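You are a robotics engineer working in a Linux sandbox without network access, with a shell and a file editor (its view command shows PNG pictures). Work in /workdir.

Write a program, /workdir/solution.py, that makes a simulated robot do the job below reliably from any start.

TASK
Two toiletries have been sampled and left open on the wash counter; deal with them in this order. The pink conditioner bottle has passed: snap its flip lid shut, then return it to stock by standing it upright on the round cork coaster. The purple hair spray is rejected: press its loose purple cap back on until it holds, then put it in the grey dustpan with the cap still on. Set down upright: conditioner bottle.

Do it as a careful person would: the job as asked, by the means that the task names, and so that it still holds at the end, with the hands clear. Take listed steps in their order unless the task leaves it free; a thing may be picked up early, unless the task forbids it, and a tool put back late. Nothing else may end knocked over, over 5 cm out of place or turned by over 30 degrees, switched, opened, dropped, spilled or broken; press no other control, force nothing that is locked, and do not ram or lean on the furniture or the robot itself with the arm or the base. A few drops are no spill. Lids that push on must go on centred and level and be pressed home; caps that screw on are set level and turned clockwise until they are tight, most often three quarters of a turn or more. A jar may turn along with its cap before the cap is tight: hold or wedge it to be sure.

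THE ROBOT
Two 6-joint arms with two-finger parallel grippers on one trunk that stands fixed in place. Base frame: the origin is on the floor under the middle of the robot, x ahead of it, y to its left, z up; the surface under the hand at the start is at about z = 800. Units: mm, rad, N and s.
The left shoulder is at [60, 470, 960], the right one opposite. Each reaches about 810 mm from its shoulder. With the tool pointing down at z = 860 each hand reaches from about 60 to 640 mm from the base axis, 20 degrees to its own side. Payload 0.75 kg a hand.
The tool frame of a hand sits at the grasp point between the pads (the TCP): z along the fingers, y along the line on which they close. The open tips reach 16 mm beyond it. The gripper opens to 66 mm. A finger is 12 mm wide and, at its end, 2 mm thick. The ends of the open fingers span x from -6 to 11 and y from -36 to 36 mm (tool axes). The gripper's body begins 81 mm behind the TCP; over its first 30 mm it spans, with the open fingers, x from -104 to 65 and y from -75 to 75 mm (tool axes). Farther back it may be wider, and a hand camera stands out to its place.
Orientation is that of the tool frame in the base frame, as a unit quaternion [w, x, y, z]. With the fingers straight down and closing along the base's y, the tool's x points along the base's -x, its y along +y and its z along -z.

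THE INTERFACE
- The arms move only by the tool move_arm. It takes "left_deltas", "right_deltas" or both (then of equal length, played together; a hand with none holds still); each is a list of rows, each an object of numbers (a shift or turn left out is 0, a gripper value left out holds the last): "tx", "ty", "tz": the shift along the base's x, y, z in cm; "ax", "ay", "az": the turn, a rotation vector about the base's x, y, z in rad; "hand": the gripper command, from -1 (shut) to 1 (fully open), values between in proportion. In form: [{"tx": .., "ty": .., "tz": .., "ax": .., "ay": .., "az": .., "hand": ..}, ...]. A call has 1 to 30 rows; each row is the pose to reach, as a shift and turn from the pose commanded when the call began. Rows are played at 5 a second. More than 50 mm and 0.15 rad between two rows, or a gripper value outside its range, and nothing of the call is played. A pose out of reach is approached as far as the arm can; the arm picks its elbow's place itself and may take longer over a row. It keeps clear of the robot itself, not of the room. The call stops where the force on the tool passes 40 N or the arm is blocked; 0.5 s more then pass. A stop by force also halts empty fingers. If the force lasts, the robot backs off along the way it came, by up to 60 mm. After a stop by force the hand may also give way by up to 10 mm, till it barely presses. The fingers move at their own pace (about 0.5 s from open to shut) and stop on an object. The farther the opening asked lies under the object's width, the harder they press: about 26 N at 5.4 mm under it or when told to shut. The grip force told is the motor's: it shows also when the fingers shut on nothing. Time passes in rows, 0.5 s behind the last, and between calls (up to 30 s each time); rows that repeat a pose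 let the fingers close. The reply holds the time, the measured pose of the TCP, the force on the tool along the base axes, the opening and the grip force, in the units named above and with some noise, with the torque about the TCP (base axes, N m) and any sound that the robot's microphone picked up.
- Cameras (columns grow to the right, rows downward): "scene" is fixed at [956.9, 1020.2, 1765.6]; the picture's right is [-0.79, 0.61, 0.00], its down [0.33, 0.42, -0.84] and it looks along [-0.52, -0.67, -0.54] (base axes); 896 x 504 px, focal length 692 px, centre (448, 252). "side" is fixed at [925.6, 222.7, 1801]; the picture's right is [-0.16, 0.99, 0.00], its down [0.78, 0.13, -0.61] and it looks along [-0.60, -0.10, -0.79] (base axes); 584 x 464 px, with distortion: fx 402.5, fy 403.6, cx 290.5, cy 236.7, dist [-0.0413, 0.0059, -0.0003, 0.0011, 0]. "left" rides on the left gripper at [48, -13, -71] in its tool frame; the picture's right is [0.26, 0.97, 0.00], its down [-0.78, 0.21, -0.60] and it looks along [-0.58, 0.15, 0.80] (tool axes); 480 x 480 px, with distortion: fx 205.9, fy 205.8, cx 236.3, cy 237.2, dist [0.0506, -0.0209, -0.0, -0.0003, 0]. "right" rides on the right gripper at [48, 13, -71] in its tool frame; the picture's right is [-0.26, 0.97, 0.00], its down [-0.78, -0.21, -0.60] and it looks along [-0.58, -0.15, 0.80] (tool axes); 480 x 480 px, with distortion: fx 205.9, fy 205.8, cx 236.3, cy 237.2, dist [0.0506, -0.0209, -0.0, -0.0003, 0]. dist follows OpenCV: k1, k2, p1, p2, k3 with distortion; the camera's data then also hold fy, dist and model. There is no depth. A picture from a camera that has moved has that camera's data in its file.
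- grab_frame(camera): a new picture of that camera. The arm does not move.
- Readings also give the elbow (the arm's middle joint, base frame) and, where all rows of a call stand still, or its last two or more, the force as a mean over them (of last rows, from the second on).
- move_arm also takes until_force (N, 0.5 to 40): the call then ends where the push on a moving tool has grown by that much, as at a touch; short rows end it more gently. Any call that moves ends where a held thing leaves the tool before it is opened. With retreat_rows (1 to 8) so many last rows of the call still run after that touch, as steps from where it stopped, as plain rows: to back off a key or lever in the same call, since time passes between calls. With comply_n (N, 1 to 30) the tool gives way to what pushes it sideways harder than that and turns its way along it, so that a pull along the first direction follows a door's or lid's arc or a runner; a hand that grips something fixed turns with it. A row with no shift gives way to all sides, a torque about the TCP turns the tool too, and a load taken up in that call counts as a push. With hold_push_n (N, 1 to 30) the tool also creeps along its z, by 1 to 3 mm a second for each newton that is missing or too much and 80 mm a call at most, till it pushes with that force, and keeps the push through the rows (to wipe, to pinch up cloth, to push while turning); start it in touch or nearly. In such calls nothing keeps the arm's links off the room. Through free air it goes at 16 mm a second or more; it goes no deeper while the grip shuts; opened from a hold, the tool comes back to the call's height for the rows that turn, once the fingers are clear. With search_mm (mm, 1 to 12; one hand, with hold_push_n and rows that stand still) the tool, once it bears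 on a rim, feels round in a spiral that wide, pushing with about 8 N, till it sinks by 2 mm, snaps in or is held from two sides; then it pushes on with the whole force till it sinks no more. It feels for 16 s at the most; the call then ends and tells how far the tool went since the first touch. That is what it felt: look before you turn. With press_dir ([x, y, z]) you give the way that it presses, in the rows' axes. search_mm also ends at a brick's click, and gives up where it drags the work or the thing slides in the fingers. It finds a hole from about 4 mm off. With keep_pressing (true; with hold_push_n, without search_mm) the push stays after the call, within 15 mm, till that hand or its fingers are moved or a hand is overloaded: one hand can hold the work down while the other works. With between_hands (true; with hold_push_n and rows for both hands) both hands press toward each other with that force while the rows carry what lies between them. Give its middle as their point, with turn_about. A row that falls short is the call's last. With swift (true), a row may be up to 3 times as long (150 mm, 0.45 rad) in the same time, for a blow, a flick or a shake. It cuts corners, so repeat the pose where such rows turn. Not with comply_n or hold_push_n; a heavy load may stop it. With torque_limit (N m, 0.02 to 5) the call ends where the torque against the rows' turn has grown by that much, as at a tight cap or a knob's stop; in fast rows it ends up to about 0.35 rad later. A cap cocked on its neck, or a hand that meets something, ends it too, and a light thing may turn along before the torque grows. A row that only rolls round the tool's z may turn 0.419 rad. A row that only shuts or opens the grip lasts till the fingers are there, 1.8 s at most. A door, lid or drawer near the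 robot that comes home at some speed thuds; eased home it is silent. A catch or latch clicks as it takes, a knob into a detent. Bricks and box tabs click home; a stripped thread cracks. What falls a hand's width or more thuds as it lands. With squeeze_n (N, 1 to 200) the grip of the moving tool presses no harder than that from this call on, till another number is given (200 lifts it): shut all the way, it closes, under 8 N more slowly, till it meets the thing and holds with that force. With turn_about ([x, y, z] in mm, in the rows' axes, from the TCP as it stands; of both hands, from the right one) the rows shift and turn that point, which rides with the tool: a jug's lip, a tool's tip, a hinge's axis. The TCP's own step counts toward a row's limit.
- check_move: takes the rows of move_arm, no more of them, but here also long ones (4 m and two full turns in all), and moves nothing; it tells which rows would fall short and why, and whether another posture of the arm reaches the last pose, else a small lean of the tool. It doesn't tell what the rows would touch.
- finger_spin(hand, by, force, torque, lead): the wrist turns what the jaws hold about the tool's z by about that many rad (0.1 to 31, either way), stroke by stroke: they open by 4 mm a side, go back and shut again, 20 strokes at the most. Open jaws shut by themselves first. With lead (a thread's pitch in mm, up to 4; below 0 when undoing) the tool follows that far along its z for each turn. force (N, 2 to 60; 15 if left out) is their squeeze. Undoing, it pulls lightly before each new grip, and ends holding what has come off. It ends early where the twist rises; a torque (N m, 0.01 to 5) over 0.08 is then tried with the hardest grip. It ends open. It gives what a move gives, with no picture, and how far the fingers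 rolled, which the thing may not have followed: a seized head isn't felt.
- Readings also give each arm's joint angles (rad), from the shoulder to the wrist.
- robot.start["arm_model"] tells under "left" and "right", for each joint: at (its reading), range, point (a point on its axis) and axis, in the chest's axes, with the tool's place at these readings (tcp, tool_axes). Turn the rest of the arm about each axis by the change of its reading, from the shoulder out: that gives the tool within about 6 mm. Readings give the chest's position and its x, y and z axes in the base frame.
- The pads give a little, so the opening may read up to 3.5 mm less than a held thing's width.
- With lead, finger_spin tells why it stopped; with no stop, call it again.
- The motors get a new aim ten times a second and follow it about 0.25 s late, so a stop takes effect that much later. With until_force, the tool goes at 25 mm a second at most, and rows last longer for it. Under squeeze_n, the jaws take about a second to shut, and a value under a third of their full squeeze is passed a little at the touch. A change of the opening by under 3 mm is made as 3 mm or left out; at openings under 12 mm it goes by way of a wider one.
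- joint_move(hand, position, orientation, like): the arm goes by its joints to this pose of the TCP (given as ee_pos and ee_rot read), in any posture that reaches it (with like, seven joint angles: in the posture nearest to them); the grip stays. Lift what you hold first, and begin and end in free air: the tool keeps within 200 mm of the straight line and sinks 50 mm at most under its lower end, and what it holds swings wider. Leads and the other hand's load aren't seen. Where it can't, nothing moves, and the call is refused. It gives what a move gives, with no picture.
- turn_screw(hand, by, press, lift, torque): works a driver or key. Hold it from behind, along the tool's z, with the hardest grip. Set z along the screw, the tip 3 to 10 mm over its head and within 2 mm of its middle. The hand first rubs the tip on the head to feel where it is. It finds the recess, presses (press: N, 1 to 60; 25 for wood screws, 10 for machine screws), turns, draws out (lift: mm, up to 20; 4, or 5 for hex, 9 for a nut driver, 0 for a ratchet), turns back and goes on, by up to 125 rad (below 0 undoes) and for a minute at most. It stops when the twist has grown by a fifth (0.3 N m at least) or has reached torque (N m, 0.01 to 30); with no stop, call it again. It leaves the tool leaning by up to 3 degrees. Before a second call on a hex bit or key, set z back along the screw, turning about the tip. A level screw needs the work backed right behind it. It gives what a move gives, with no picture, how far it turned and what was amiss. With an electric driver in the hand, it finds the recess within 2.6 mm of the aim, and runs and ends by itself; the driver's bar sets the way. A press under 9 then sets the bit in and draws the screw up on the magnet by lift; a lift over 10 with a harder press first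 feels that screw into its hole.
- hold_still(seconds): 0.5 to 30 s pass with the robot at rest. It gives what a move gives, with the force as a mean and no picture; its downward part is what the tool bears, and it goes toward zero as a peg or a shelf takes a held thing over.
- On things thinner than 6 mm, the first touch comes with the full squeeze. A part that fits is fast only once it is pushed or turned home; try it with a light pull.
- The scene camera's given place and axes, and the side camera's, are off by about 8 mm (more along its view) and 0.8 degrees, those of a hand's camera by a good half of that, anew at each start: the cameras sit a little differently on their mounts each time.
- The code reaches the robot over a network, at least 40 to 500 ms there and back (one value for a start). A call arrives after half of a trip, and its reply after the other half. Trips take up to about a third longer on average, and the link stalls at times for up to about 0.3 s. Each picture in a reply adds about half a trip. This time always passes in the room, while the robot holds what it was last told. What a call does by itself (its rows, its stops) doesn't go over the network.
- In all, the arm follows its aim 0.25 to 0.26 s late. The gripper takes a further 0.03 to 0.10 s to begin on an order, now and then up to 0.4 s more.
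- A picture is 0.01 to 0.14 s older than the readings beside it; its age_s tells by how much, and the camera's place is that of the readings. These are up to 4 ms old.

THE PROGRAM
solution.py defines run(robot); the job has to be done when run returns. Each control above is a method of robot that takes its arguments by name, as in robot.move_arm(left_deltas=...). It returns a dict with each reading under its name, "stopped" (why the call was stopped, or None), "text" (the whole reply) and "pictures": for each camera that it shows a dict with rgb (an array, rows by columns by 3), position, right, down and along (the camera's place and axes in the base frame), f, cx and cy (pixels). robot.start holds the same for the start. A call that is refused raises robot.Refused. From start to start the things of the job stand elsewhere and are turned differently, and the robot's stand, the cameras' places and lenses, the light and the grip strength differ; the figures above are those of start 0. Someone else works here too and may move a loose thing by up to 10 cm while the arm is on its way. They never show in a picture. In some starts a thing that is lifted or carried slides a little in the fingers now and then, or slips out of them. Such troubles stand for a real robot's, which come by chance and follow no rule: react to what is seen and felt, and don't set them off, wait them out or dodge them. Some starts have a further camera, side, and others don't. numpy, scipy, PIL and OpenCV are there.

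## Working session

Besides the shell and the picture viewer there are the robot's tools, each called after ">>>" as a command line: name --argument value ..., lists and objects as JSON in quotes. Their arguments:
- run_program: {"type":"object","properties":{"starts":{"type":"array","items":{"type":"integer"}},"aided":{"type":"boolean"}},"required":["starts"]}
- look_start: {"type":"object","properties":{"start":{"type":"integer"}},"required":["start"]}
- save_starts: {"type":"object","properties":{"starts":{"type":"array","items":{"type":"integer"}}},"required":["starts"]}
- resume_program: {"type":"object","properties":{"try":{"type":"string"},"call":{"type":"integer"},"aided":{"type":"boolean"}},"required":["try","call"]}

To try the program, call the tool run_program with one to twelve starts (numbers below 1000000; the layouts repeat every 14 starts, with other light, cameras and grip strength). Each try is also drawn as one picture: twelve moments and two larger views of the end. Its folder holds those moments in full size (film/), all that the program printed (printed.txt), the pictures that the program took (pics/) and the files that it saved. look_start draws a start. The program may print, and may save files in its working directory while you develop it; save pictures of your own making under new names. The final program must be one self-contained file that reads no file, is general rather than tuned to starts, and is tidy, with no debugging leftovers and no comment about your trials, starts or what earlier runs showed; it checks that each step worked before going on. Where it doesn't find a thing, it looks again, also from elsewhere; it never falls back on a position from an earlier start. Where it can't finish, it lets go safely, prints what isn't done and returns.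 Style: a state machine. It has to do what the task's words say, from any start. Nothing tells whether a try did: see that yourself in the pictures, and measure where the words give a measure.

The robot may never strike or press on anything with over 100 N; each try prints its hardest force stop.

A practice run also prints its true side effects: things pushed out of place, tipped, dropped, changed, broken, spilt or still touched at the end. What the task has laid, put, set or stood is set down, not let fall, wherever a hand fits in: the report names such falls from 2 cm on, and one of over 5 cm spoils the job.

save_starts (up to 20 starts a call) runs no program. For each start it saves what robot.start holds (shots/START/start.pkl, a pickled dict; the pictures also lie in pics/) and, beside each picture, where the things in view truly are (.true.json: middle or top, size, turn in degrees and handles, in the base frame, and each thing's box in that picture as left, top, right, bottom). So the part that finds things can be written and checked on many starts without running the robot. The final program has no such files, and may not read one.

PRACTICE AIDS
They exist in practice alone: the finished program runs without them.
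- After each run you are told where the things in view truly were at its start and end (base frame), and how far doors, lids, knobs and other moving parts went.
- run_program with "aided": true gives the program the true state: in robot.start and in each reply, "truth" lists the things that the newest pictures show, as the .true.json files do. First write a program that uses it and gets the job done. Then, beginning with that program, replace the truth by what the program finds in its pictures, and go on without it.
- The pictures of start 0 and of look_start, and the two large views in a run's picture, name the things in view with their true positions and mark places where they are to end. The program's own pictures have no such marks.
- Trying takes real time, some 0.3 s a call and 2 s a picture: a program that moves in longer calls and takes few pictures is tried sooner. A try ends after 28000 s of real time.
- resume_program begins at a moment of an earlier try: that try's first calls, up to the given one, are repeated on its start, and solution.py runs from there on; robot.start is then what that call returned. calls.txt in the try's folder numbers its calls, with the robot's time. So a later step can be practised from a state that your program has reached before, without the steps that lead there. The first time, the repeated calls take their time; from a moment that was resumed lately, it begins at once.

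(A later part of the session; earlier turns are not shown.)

```bash
cd /workdir; wc -l dev/p*.py; cat dev/p1_vision.py
```

```text
  414 dev/p1_old.py
  483 dev/p1_vision.py
  225 dev/p2_motion.py
  499 dev/p3_job.py
   90 dev/p4_debug.py
 1711 total
"""Shut the conditioner and stand it on the coaster; cap the hair spray and put it in the dustpan.

Things are found by their colours and then measured by fitting their outlines to the pictures.
Lengths are in mm and angles in rad, in the robot's base frame.
"""
from collections import Counter
from dataclasses import dataclass, replace

import cv2
import numpy as np
from scipy.spatial.transform import Rotation

COUNTER = 800.0
WORK_AREA = ((200, 720), (-620, 520))
UP = np.array([0.0, 0.0, 1.0])
DEG = np.pi / 180


# ---------------------------------------------------------------- geometry

def unit(v):
    return np.asarray(v, float) / np.linalg.norm(v)


def heading(yaw):
    return np.array([np.cos(yaw), np.sin(yaw), 0.0])


def bearing(v):
    return np.arctan2(v[1], v[0])


def apart(a, b):
    """Distance between two points, seen from above."""
    return np.hypot(a[0] - b[0], a[1] - b[1])


def turn(vector):
    return cv2.Rodrigues(np.asarray(vector, float))[0]


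def rotvec(matrix):
    return Rotation.from_matrix(matrix).as_rotvec()


def righting(axis):
    """The rotation vector that stands an axis upright."""
    across = np.cross(axis, UP)
    return across * np.arccos(np.clip(axis[2], -1, 1)) / max(np.linalg.norm(across), 1e-9)


def tool(yaw, pitch):
    """Orientation of a hand that points along yaw, raised by pitch from straight down."""
    return Rotation.from_euler("ZY", [yaw, np.pi - pitch]).as_matrix()


def ramp(x, low, high):
    return np.clip((x - low) / (high - low), 0, 1)


def grid(*axes):
    return np.stack(np.meshgrid(*axes, indexing="ij"), -1).reshape(-1, len(axes)).astype(float)


# ---------------------------------------------------------------- shapes
# A shape is a list of convex parts, each an array of points, standing on z = 0.

def rings(*levels):
    """Convex part through the rings (z, radius) or (z, half depth, half width, squareness)."""
    angle = np.linspace(0, 2 * np.pi, 40, endpoint=False)
    circle = np.c_[np.cos(angle), np.sin(angle)]
    points = []
    for z, *size in levels:
        depth, width, power = size if len(size) == 3 else (size[0], size[0], 2)
        ring = np.sign(circle) * np.abs(circle) ** (2 / power) * [depth, width]
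        points.append(np.c_[ring, np.full(len(ring), z)])
    return np.concatenate(points)


def finger(opening, side, whole=False):
    """One finger in the tool frame: its tapering end, or all of it."""
    points = [grid([-1.9, 7.8], [0, 2], [16.5]), grid([-16.8, 16.4], [4, 19.5], [-25])]
    if whole:
        points.append(grid([-20, 24], [2, 45], [-55]))
    return (np.concatenate(points) + [0, opening / 2, 0]) * [1, side, 1]


@dataclass(frozen=True, eq=False)
class Kind:
    """What a thing looks like. Each probe is (weight, colour, points that should show it)."""
    name: str
    parts: list
    colour: str
    probes: list
    radius: float
    height: float
    round: bool = True
    layered: bool = False
    least_fit: float = 0.58


HINGE = np.array([21.0, 0.0, 196.0])
FLIP_LID = rings((194.3, 20.4), (203.4, 20.4), (204.8, 19.2)) - HINGE
LID_MIDDLE = 3.6
BOTTLE_FOOT = rings((0, 19.7, 34.6, 2.5))
CAP_SEAT = 122.5

BOTTLE = Kind(
    "conditioner bottle",
    [rings((0, 19.7, 34.6, 2.5), (6, 22.2, 38, 2.5), (137, 22.2, 38, 2.5), (147, 20.7, 36.8, 2.5),
           (157, 17.4, 30.4, 2.4)),
     rings((157, 17.4, 30.4, 2.4), (168, 19.6, 21.7, 2.2), (180, 16.8)),
     rings((179.3, 20.4), (194.9, 20.4)),
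     rings((194, 4.5), (200.2, 4.5))],
    "pink",
    [(0.8, "pink", grid([12], [-11, 0, 11], [135, 150, 165, 178, 190])),
     (0.2, "pink", grid([20], [-11, 0, 11], [6])),
     (-0.5, "pink", grid([0], [-50, 50], [20, 70, 120, 150, 175])),
     (-0.3, "pink", grid([50], [-12, 12], [-4]))],
    radius=38, height=205, round=False, least_fit=0.5)

CAP = Kind(
    "purple cap",
    [rings((0, 22.8), (39, 23), (41.1, 22.2), (43, 20))],
    "purple",
    [(1.0, "purple", np.r_[grid([18], [-13, 0, 13], [7, 21, 35]), grid([-12, 5], [-11, 11], [43])]),
     (-0.4, "purple", grid([0], [-33, 33], [10, 35])),
     (-0.7, "solid", np.r_[grid([36], [-12, 12], [-4]), grid([-32], [-12, 12], [51])])],
    radius=24, height=43)

CAN_BODY = rings((3, 22.6), (119, 22.6))
CAN_FRONT = grid([16], [-14, 0, 14], [10, 30, 50, 70, 90, 110])
CAN_PROBES = [(0.35, "solid", CAN_FRONT),
              (-1.0, "pink", CAN_FRONT),
              (0.35, "purplish", grid([19], [-12, 0, 12], [114])),
              (0.2, "purplish", grid([19], [-12, 0, 12], [8])),
              (-0.45, "solid", grid([0], [-33, 33], [25, 55, 85, 115])),
              (-0.15, "purple", grid([36], [-12, 12], [-4]))]

CAN = Kind(
    "hair spray",
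    [CAN_BODY, rings((119, 22.6), (122, 22.2), (131, 19.4), (138.5, 16.1), (142, 16.1)),
     rings((146, 6.8), (154, 6.8))],
    None,
    CAN_PROBES + [(0.2, "solid", grid([14], [-9, 0, 9], [130])),
                  (-0.6, "purple", grid([-4, 6], [-7, 7], [140, 152]))],
    radius=24, height=154, layered=True)

CAPPED_CAN = Kind(
    "hair spray",
    [np.r_[CAN_BODY, CAP.parts[0] + CAP_SEAT * UP]],
    None,
    CAN_PROBES + [(0.5, "purple", grid([18], [-12, 0, 12], [132, 145, 158])),
                  (-0.3, "purple", grid([-32], [-12, 12], [174]))],
    radius=24, height=166)

COASTER = Kind(
    "coaster",
    [rings((0, 50), (6, 50))],
    "cork",
    [(1.0, "cork", rings((6, 41))[::2]), (-1.0, "cork", rings((3, 61))[::2])],
    radius=50, height=6, least_fit=0.45)

PAN_LIP, PAN_BACK, PAN_END, PAN_HALF_WIDTH = -133.5, 78.5, 208.5, 120.5
PAN_SHADOW = 15.0
DUSTPAN = Kind(
    "dustpan",
    [np.r_[grid([PAN_LIP, PAN_BACK + PAN_SHADOW], [-PAN_HALF_WIDTH, PAN_HALF_WIDTH], [0, 1.5]),
           grid([30, PAN_BACK], [-120, 120], [50.7])],
     np.r_[grid([PAN_BACK], [-10.5, 10.5], [41.5, 51]), grid([196], [-10.5, 10.5], [49, 58.5]),
           grid([PAN_END], [-4, 4], [54.5])]],
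    "solid",
    [(0.6, "grey", grid([-70, -35, 0, 30], [-80, -40, 0, 40, 80], [5])),
     (0.4, "dark", grid([-122, -103], [-100, -50, 0, 50, 100], [3])),
     (0.2, "solid", grid([120, 140, 160, 180], [0], [50])),
     (-0.4, "solid", np.r_[grid([-152], [-100, -50, 0, 50, 100], [0]), grid([-115], [-140, 140], [0])])],
    radius=120, height=64, round=False, least_fit=0.42)


@dataclass
class Thing:
    """A thing as last seen: the middle of its foot, its yaw and the angle of its flip lid.

    lean is the turn of the picture that makes it stand upright; fit and colour tell, from 0 to 1,
    how well its outline and its colours were matched.
    """
    kind: Kind
    foot: np.ndarray
    yaw: float = 0.0
    lid: float = 0.0
    lean: np.ndarray = None
    fit: float = 0.0
    colour: float = 0.0

    @property
    def sure(self):
        return self.fit > self.kind.least_fit and self.colour > 0.35

    def point(self, local):
        return self.foot + np.asarray(local, float) @ turn(self.yaw * UP).T

    def local(self, point):
        return (point - self.foot) @ turn(self.yaw * UP)

    def lid_point(self, along, out, angle):
        """A point so far along the flip lid from its hinge and so far out of it, at a lid angle."""
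        return self.point(HINGE + turn([0, angle, 0]) @ [-along, 0, out])

    def local_parts(self):
        lid = [FLIP_LID @ turn([0, self.lid, 0]).T + HINGE] if self.kind is BOTTLE else []
        return self.kind.parts + lid


# ---------------------------------------------------------------- pictures

def lookup(image, pixels):
    """Values of an image at any array of pixel positions; zero outside it."""
    flat = pixels.reshape(len(pixels), -1, 2).astype(np.float32)
    blocks = [cv2.remap(image, flat[i:i + 30000], None, cv2.INTER_LINEAR) for i in range(0, len(flat), 30000)]
    return np.concatenate(blocks).reshape(pixels.shape[:-1] + image.shape[2:])


class View:
    """A picture freed of distortion, with maps of the colours that matter.

    For a hand's camera, arm supplies the true place of the camera on the hand and the lean by
    which the hand differs from its readings.
    """

    def __init__(self, picture, arm=None):
        self.focal = np.array([picture["f"], picture.get("fy", picture["f"])])
        self.centre = np.array([picture["cx"], picture["cy"]])
        self.axes = np.array([picture["right"], picture["down"], picture["along"]], float)
        self.origin = np.array(picture["position"], float)
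        rgb = np.asarray(picture["rgb"])[..., :3].astype(np.float32)
        free = np.ones(rgb.shape[:2], np.float32)
        if picture.get("dist") is not None:
            lens = np.r_[np.c_[np.diag(self.focal), self.centre], [[0, 0, 1]]]
            rgb, free = (cv2.undistort(a, lens, np.array(picture["dist"], float)) for a in (rgb, free))
        self.rgb = cv2.GaussianBlur(rgb, (0, 0), 0.7)
        self.free = (free > 0.99).astype(np.float32)
        self.on_hand, self.pivot, self.lean = arm is not None, self.origin, np.zeros(2)
        if arm:
            self.pivot, self.lean = arm.pos, arm.lean
            self.origin = self.origin + arm.read_rot @ arm.mount
        self.colours = self.classify()

    def project(self, points):
        seen = (points - self.origin) @ self.axes.T
        return seen[..., :2] / np.maximum(seen[..., 2:], 8.0) * self.focal + self.centre

    def tilted(self, points, lean):
        """Where points appear to lie for a hand that leans by so much more than it reads."""
        return self.pivot + (points - self.pivot) @ turn([lean[0], lean[1], 0])

    def parts(self, thing):
        lean = self.lean if thing.lean is None else thing.lean
        return [self.tilted(thing.point(part), lean) for part in thing.local_parts()]

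    def silhouette(self, parts):
        mask = np.zeros_like(self.free)
        for part in parts:
            cv2.fillConvexPoly(mask, cv2.convexHull(np.int32(self.project(part).round())), 1)
        return mask

    def hide(self, parts):
        """Take no notice of what lies behind these parts."""
        self.free = self.free * (1 - self.silhouette(parts))
        self.colours = {name: value * self.free for name, value in self.colours.items()}

    def classify(self):
        """Colour maps from 0 to 1, judged against the bare counter so that the light cancels."""
        log = np.log(self.rgb + 4)
        tone = np.dstack([log[..., 0] - log[..., 1], log[..., 2] - log[..., 1], log[..., 1]])
        pixels = self.project(grid(np.arange(240, 620, 8), np.arange(-500, 400, 8), [COUNTER]))
        samples = lookup(tone, pixels)[lookup(self.free, pixels) > 0.99]
        samples = samples[np.abs(samples[:, 0] + 0.27 * samples[:, 1]) < 0.22]
        if len(samples) < 200:
            samples = tone[::8, ::8].reshape(-1, 3)
        counter = np.median(samples[samples[:, 2] >= np.percentile(samples[:, 2], 75)], axis=0)
        red, blue, light = np.moveaxis(tone - counter, 2, 0)
        tint = red + 0.27 * blue
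        plain = ramp(tint, 0.12, 0.06)
        maps = {
            "pink": ramp(tint, 0.2, 0.35) * ramp(red - 0.8 * blue, 0, 0.1) * ramp(blue, -0.1, 0.05),
            "purple": ramp(tint, 0.07, 0.2) * ramp(blue - red, -0.03, 0.08),
            "cork": ramp(tint, 0.06, 0.12) * ramp(blue, -0.06, -0.15) * ramp(light, -1.0, -0.75),
            "grey": plain * ramp(light, -0.9, -0.7) * ramp(light, -0.1, -0.25) * ramp(blue, 0.0, 0.08),
            "dark": plain * ramp(light, -0.6, -0.85) * ramp(light, -1.9, -1.6),
            "solid": 1 - plain * ramp(light, -0.4, -0.17),
        }
        maps["purplish"] = cv2.dilate(ramp(tint, 0.05, 0.13) * ramp(blue - red, -0.05, 0.05), np.ones((3, 3)))
        return {name: (value * self.free).astype(np.float32) for name, value in maps.items()}


class Outline:
    """Points along the visible outline of a shape, with the picture's edges across them."""

    def __init__(self, view, parts, layered=False):
        pixels = view.project(np.concatenate(parts)).astype(np.float32)
        starts = np.cumsum([0] + [len(part) for part in parts])
        hulls = [i + cv2.convexHull(pixels[i:j], returnPoints=False)[:, 0] for i, j in zip(starts, starts[1:])]
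        a, b = np.concatenate(hulls), np.concatenate([np.roll(hull, -1) for hull in hulls])
        step = pixels[b] - pixels[a]
        length = np.linalg.norm(step, axis=1) + 1e-6
        normal = step[:, ::-1] * [1, -1] / length[:, None]
        length = np.minimum(length, 600)
        ends = np.cumsum(length)
        marks = np.arange(0, ends[-1], 2.0)
        edge = np.minimum(np.searchsorted(ends, marks), len(ends) - 1)
        share = ((ends[edge] - marks) / length[edge])[:, None]
        at = pixels[b[edge]] - share * step[edge]

        firsts = np.cumsum([0] + [len(hull) for hull in hulls[:-1]])
        beyond = (at + 0.7 * normal[edge]) @ normal.T - (pixels[a] * normal).sum(1)
        clear = np.maximum.reduceat(beyond, firsts, axis=1) > 0
        if layered:
            clear[:, 0] = True
        keep = clear.all(1)
        for offset in (3, -3):
            keep &= lookup(view.free, at + offset * normal[edge]) > 0.99
        keep = np.flatnonzero(keep)
        keep = keep[::1 + len(keep) // 240]
        self.view, self.at, self.share = view, at[keep], share[keep]
        self.a, self.b, self.normal = a[edge[keep]], b[edge[keep]], normal[edge[keep]]

    def blend(self, values):
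        """Values given at the shape's points, carried over to the points of the outline."""
        return values[self.a] * self.share + values[self.b] * (1 - self.share)

    def offsets(self, parts):
        """How far outward, in pixels, the outline's points lie when the shape has moved."""
        return ((self.blend(self.view.project(np.concatenate(parts))) - self.at) * self.normal).sum(1)

    def edges(self, reach, cue):
        """Place and strength of the edges within reach; cue marks what the inside looks like."""
        steps = np.arange(-reach - 3, reach + 4)
        pixels = self.at[:, None] + steps[:, None] * self.normal[:, None]
        along = 1.5 * self.normal[:, None, ::-1] * [1, -1]
        rgb = sum(lookup(self.view.rgb, pixels + k * along) for k in (-1, 0, 1)) / 3
        change = np.linalg.norm(rgb[:, 2:] - rgb[:, :-2], axis=2)
        before, here, after = change[:, 1:-3], change[:, 2:-2], change[:, 3:-1]
        contrast = here / (rgb[:, 3:-3].mean(2) + 25)
        strength = contrast ** 2 / (contrast ** 2 + 0.12 ** 2) * ((here > before) & (here >= after))
        free = lookup(self.view.free, pixels)
        strength *= free[:, :-6] * free[:, 6:]
        if cue is not None:
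            inside = lookup(cue, pixels)
            strength *= np.clip(0.2 + 1.5 * (inside[:, :-6] - inside[:, 6:]), 0.1, 1)
        peak = 0.5 * (before - after) / np.minimum(before - 2 * here + after, -1e-6)
        return steps[3:-3] + np.clip(peak, -0.5, 0.5), strength


def fit_outline(view, shape, guess, spread, reach, cue, usable, layered=False):
    """Adjust the parameters of shape(), known to within spread, until its outline lies on edges.

    Only the outline between usable points of the shape counts. Returns the parameters and the
    share of that outline which found an edge.
    """
    guess, spread = np.array(guess, float), np.array(spread, float)
    free = np.flatnonzero(spread)
    x = guess.copy()
    for blurs in ((reach / 3, reach / 4, reach / 6), (reach / 6, 3, 2.5), (2, 1.5, 1.2), (1.2, 1, 1)):
        outline = Outline(view, shape(x), layered)
        if len(outline.at) < 16:
            return x, 0.0
        where, strength = outline.edges(int(3 * blurs[0] + 3), cue)
        use = usable(outline)
        nudges = np.diag(spread / 100)[free]
        slope = np.column_stack([100 * outline.offsets(shape(x + nudge)) for nudge in nudges])
        strain, move = (x - guess)[free] / spread[free], np.zeros(len(free))
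        for blur in np.maximum(np.repeat(blurs, 3), 1):
            miss = where - (slope @ move)[:, None]
            pull = strength * np.exp(-0.5 * (miss / blur) ** 2)
            found = use * pull.sum(1) / (pull.sum(1) + 0.15)
            weighted = slope.T * found * 0.3 / blur ** 2
            miss = (pull * miss).sum(1) / (pull.sum(1) + 1e-9)
            move += np.linalg.solve(weighted @ slope + np.eye(len(free)), weighted @ miss - strain - move)
        x[free] += move * spread[free]
    return x, found.sum() / max(use.sum(), 16)


def find_mount(view, arm):
    """How far a hand's camera sits from where it is taken to be, judged by the fingertips."""
    fingers = [finger(arm.opening, side) for side in (1, -1)]
    dark = np.clip(1 - view.rgb.mean(2) / 100, 0, 1)

    def shape(shift):
        return [arm.pos + (part + arm.mount - shift) @ arm.read_rot.T for part in fingers]

    def near_tips(outline):
        return outline.blend(np.concatenate(fingers))[:, 2] > -15

    fits = [fit_outline(view, shape, guess, [4, 4, 4], 24, dark, near_tips)
            for guess in grid([-4, 0, 4], [-4, 0, 4], [0])]
    return max(fits, key=lambda fit: fit[1])


def colour_score(view, kind, feet, yaws, lean, close=False):
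    """How well the colours agree with a thing at each of these places, as far as it is in view.

    In a close view the fingers and their shadows surround the thing, so only its own colours count.
    """
    if kind is not DUSTPAN:
        yaws = np.arctan2(view.origin[1] - feet[:, 1], view.origin[0] - feet[:, 0])
    cos, sin = np.cos(yaws)[:, None], np.sin(yaws)[:, None]
    score, shown = np.zeros(len(feet)), np.zeros(len(feet))
    for weight, colour, points in kind.probes:
        if close and weight < 0:
            continue
        x, y, z = points.T
        spots = feet[:, None] + np.dstack([x * cos - y * sin, x * sin + y * cos, z + 0 * cos])
        pixels = view.project(view.tilted(spots, lean))
        score += weight * lookup(view.colours[colour], pixels).mean(1)
        shown += max(weight, 0) * lookup(view.free, pixels).mean(1)
    return score, np.maximum(shown, 0.3)


def measure(view, thing, slack=10.0, yaw_slack=8 * DEG, tilt_slack=None):
    """The thing with its outline fitted to the view, starting from where it is thought to be.

    A standing thing shows how the hand leans; a held one, given a tilt_slack, has a lean of its own.
    """
    kind, lean = thing.kind, thing.lean
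    distance = np.linalg.norm(thing.foot + 0.7 * kind.height * UP - view.origin)
    if tilt_slack is None:
        lean, tilt_slack = view.lean, 2 * DEG * (view.on_hand and kind.height > distance / 5)

    def placed(x):
        return Thing(kind, x[:3], x[5], x[6], x[3:5])

    def off_label(outline):
        height = outline.blend(np.concatenate(thing.local_parts()))[:, 2]
        return (height < 14) | (height > 112) | (kind is not BOTTLE)

    guess = [*thing.foot, *lean, thing.yaw, thing.lid]
    spread = [slack, slack, min(slack, 7) * view.on_hand, tilt_slack, tilt_slack,
              yaw_slack * (not kind.round), 0.8 * slack * DEG * (kind is BOTTLE)]
    reach = np.clip(1.5 * slack * view.focal[0] / distance, 9, 36)
    x, fit = fit_outline(view, lambda x: view.parts(placed(x)), guess, spread, reach,
                         view.colours.get(kind.colour), off_label, kind.layered)
    score, shown = colour_score(view, kind, x[None, :3], x[5:6], x[3:5], close=distance < 160)
    return replace(placed(x), fit=fit, colour=score[0] / shown[0])


def best(matches):
    return max((m for m in matches if m and m.sure), key=lambda m: m.fit ** 2 * m.colour, default=None)


def with_lid_found(view, bottle):
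    """The bottle with the hinge side and lid angle that best explain the pink around its top."""
    gain = (view.colours["pink"] - 0.4 * view.free) * (1 - view.silhouette(view.parts(bottle)[:-1]))
    options = [replace(bottle, yaw=bottle.yaw + spin, lid=lid)
               for spin, lid in grid([0, np.pi], np.arange(0, 151, 6) * DEG)]
    gains = np.array([(gain * view.silhouette(view.parts(option)[-1:])).sum() for option in options])
    return options[np.argmax(gains)]


def search(view, kind, near=None, within=160):
    """The best match for a kind of thing standing on the counter, anywhere or near a point."""
    step = 12 if kind is DUSTPAN else 5
    yaws = np.arange(0, 360, 12) * DEG if kind is DUSTPAN else [0]
    places = grid(np.arange(*WORK_AREA[0], step), np.arange(*WORK_AREA[1], step), [COUNTER], yaws)
    if near is not None:
        places = places[apart(places.T, near) < within]
    if len(places) == 0:
        return None
    score, shown = colour_score(view, kind, places[:, :3], places[:, 3], view.lean)
    scores = score / np.sqrt(shown)
    matches = []
    for _ in range(1 if kind is BOTTLE else 3):
        peak = np.argmax(scores)
        if scores[peak] < 0.2:
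            break
        foot, yaw = places[peak, :3], places[peak, 3]
        scores[apart(places.T, foot) < 25] = 0
        if kind is BOTTLE:
            for yaw in np.arange(0, 180, 30) * DEG:
                body = measure(view, Thing(kind, foot, yaw), yaw_slack=15 * DEG)
                matches.append(measure(view, with_lid_found(view, body), yaw_slack=15 * DEG))
        else:
            matches.append(measure(view, Thing(kind, foot, yaw), yaw_slack=15 * DEG))
    return best(matches)
```

```bash
cd /workdir; cat dev/p2_motion.py
```

```text
# ---------------------------------------------------------------- arms

class Setback(Exception):
    """A step went otherwise than planned, so the scene has to be looked at afresh."""


class Moved(Setback):
    """A thing is no longer where it was; thing tells where it is now, if that was seen."""

    def __init__(self, message, thing=None):
        super().__init__(message)
        self.thing = thing


UPPER_ARM, FOREARM, WRIST_TO_TCP = 305.9, 300.0, 200.0
OPEN = 66.0
FINGERTIP = np.array([5.0, 0.0, 16.5])
HAND_BODY = np.r_[grid(np.linspace(-104, 65, 8), np.linspace(-75, 75, 7), [-81, -111]),
                  grid([-20, 24], [-75, -55, 55, 75], [-62]),
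                  grid([35, 62], [-35, 0, 35], [-62]),
                  grid([-45, 0, 45], [-45, 0, 45], [-150, -200])]


def line(start, end, step):
    """Evenly spaced poses (position, orientation) after start, up to end."""
    shift, spin = end[0] - start[0], rotvec(end[1] @ start[1].T)
    count = int(np.ceil(max(np.linalg.norm(shift) / step, np.linalg.norm(spin) / 0.09, 1)))
    return [(start[0] + t * shift, turn(t * spin) @ start[1]) for t in np.arange(1, count + 1) / count]


def polyline(stops, step):
    """The poses of line() through several stops, of which repeated ones are skipped."""
    legs = [(a, b) for a, b in zip(stops, stops[1:]) if np.abs(a[0] - b[0]).max() + np.abs(a[1] - b[1]).max() > 1e-6]
    return [pose for leg in legs for pose in line(*leg, step)] or stops[-1:]


def backed(pose, distance):
    """The pose drawn back along the fingers."""
    return pose[0] - distance * pose[1][:, 2], pose[1]


class Arm:
    """One arm, moved so as to make up for its soft joints, with its camera and its load.

    lean is the turn from the hand's readings to its true attitude; poses given to the arm are true
    ones. aim is the pose that the motors hold, and lag how far the three big joints trail it.
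    """

    def __init__(self, robot, side):
        self.robot, self.side = robot, side
        self.shoulder = np.array([60.0, 470.0 if side == "left" else -470.0, 960.0])
        self.lean, self.mount, self.mount_fit = np.zeros(2), np.zeros(3), 0.55
        self.load, self.heard = None, ""
        self.read(robot.start)
        self.home = self.pose
        self.lag = self.friction(self.joints(self.pos, self.read_rot)).mean(0)
        self.aim = self.led(self.pos, self.read_rot, self.lag)

    def read(self, reply):
        w, x, y, z = reply[f"{self.side}_ee_rot"]
        self.pos = np.array(reply[f"{self.side}_ee_pos"], float)
        self.read_rot = Rotation.from_quat([x, y, z, w]).as_matrix()
        self.opening = reply[f"{self.side}_opening"]
        self.heard += str(reply.get("heard", ""))

    @property
    def rot(self):
        return turn([*self.lean, 0]) @ self.read_rot

    @property
    def pose(self):
        return self.pos, self.rot

    @property
    def pitch(self):
        """How far the fingers are raised from straight down, in degrees."""
        return np.arccos(-self.rot[2, 2]) / DEG

    def wrist(self, pos, rot):
        return pos - WRIST_TO_TCP * rot[:, 2] - self.shoulder

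    def joints(self, pos, rot):
        """Swing of the arm, tilt of the upper arm from the vertical, and bend of the elbow."""
        wrist = self.wrist(pos, rot)
        span = np.clip(np.linalg.norm(wrist), 30, UPPER_ARM + FOREARM - 0.5)
        inner = np.arccos((UPPER_ARM ** 2 + span ** 2 - FOREARM ** 2) / (2 * UPPER_ARM * span))
        elbow = np.arccos((span ** 2 - UPPER_ARM ** 2 - FOREARM ** 2) / (2 * UPPER_ARM * FOREARM))
        return np.array([bearing(wrist), np.arctan2(np.hypot(*wrist[:2]), wrist[2]) - inner, elbow])

    def strain(self, pos, rot):
        """A cost that grows when the arm is stretched, folded, or its wrist nearly straight."""
        wrist = self.wrist(pos, rot)
        swing, upper, elbow = self.joints(pos, rot)
        forearm = np.sin(upper + elbow) * heading(swing) + np.cos(upper + elbow) * UP
        bend = np.arccos(np.clip(forearm @ rot[:, 2], -1, 1)) / DEG
        return (0.4 * max(0, np.linalg.norm(wrist) - 540) + 0.3 * max(0, 150 - np.hypot(*wrist[:2]))
                + 0.4 * max(0, 22 - bend) + 0.5 * max(0, bend - 90))

    @staticmethod
    def friction(joints):
        """The least and the most by which the three big joints trail their aim."""
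        upper, fore = np.sin(joints[1]), np.sin(joints[1] + joints[2])
        weight = (17 + (42 if upper > 0 else 15) * upper) * (0.4 + 0.6 * fore)
        elbow = (9 + 10 * fore) * (1 + max(upper, 0))
        return np.array([[-3.5, -weight, -elbow], [3.5, 12 - 5 * upper, 0]]) / 1000

    def led(self, pos, rot, lag):
        """The pose to aim at for the hand to come to this one."""
        swing, upper, _ = self.joints(pos, rot)
        across = heading(swing + np.pi / 2)
        elbow = self.shoulder + UPPER_ARM * (np.sin(upper) * heading(swing) + np.cos(upper) * UP)
        for centre, spin in ((elbow, across * lag[2]), (self.shoulder, across * lag[1]), (self.shoulder, UP * lag[0])):
            pos, rot = centre + turn(spin) @ (pos - centre), turn(spin) @ rot
        return pos, rot

    def row(self, pos, rot):
        values = np.r_[(pos - self.aim[0]) / 10, rotvec(rot @ self.aim[1].T)]
        return dict(zip(("tx", "ty", "tz", "ax", "ay", "az"), map(float, values)))

    def send(self, rows, **options):
        reply = self.robot.move_arm(**{f"{self.side}_deltas": rows}, **options)
        self.read(reply)
        return reply["stopped"]

    def reaches(self, poses):
        rows = [self.row(pos, turn([*-self.lean, 0]) @ rot) for pos, rot in poses]
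        return f"{self.side} hand would fall short" not in self.robot.check_move(**{f"{self.side}_deltas": rows})

    def follow(self, path, pressing=False):
        """Go through the poses; pressing tells that something may keep the hand from the last."""
        for first in range(0, len(path), 29):
            self.play(path[first:first + 29], pressing)
        if not pressing and np.linalg.norm(self.pos - path[-1][0]) > 25:
            raise Setback(f"the {self.side} hand fell short")

    def play(self, path, pressing):
        path = [(self.pos, self.read_rot)] + [(pos, turn([*-self.lean, 0]) @ rot) for pos, rot in path]
        joints = np.array([self.joints(*pose) for pose in path])
        lag, gone, way, aims = self.lag, np.zeros(3), np.zeros(3), []
        for pose, here, step in zip(path, joints, np.diff(joints, axis=0, append=joints[-1:])):
            gone = np.where(step * gone < 0, step, gone + step)
            way = np.where(np.abs(gone) > 0.0015, np.sign(gone), way)
            low, high = self.friction(here)
            lag = np.where(way > 0, high, np.where(way < 0, low, np.clip(lag, low, high)))
            aims.append(self.led(*pose, lag))
        stopped = self.send([self.row(*aim) for aim in aims])

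        if pressing and not stopped:
            self.lag, self.aim = lag, aims[-1]
            return
        reached = self.joints(self.pos, self.read_rot)
        low, high = self.friction(reached)
        trailing = lag + (joints[-1] - reached) * (not stopped)
        slid = (np.abs(gone) > 0.004) & (np.abs(reached - joints[0]) > 0.003)
        self.lag = np.clip(np.where(slid, (trailing + 2 * lag) / 3, trailing), low - 0.002, high + 0.002)
        self.aim = self.led(self.pos, self.read_rot, self.lag)
        if stopped:
            raise Setback(f"the {self.side} arm stopped: {stopped}")

    def move(self, pose, step=20, pressing=False):
        self.follow(line(self.pose, pose, step), pressing)

    def shift(self, by, step=20):
        self.move((self.pos + by, self.rot), step)

    def grip(self, opening, squeeze=200):
        self.send([{"hand": float(2 * opening / OPEN - 1)}] * 4, squeeze_n=squeeze)

    def hold(self, thing):
        """Note how a thing lies in the hand: its foot and its axes in the tool frame."""
        frame = turn([*thing.lean, 0]) @ self.read_rot
        self.load = (thing, (thing.foot - self.pos) @ frame, frame.T @ turn(thing.yaw * UP))

    def held(self):
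        """The load as the hand's camera should see it now."""
        thing, foot, axes = self.load
        lean = righting(self.read_rot @ axes[:, 2])
        frame = turn(lean) @ self.read_rot
        return replace(thing, foot=self.pos + frame @ foot, yaw=bearing(frame @ axes[:, 0]), lean=lean[:2])

    def pose_for(self, place, rot):
        """The pose, turned about like rot, in which the load stands upright on a place."""
        _, foot, axes = self.load
        rot = turn(righting(rot @ axes[:, 2])) @ rot
        return place - rot @ foot, rot

    def outer_points(self):
        """Points on the outside of the hand and its load, in the tool frame."""
        points = [HAND_BODY] + [finger(self.opening, side, whole=True) for side in (1, -1)]
        if self.load:
            thing, foot, axes = self.load
            points.append(foot + np.concatenate(thing.local_parts())[::2] @ axes.T)
        return np.concatenate(points)

    def look(self):
        """The view from the hand, past its fingers and its load; both are measured on the way."""
        picture = self.robot.grab_frame(camera=self.side)["pictures"][self.side]
        view = View(picture, self)
        if self.opening > OPEN - 3 and self.mount_fit < 0.82:
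            mount, fit = find_mount(view, self)
            if fit > self.mount_fit:
                self.mount, self.mount_fit = mount, fit
                view = View(picture, self)
        view.hide([self.pos + finger(self.opening, side, whole=True) @ self.read_rot.T for side in (1, -1)])
        if self.load:
            self.check_load(view)
            view.hide(view.parts(self.held()))
        return view

    def check_load(self, view):
        """Measure the load in the fingers; if it is not where it was, see how far it has slid."""
        expected = self.held()
        if self.opening < 30:
            raise Setback(f"the {expected.kind.name} slipped out")
        seen = measure(view, expected, 3, 2 * DEG, tilt_slack=1.5 * DEG)
        if seen.fit < 0.65 or not seen.sure:
            ahead = heading(bearing(self.rot[:, 2]))
            slid = [replace(expected, foot=expected.foot - down * UP + out * ahead)
                    for down, out in grid(np.arange(0, 49, 8), [-10, 0, 10, 20])]
            seen = best([seen, *(measure(view, start, 7, 2 * DEG, tilt_slack=7 * DEG) for start in slid)])
        if seen is None:
            raise Setback(f"the {expected.kind.name} is not where it was in the fingers")
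        self.hold(seen)
```

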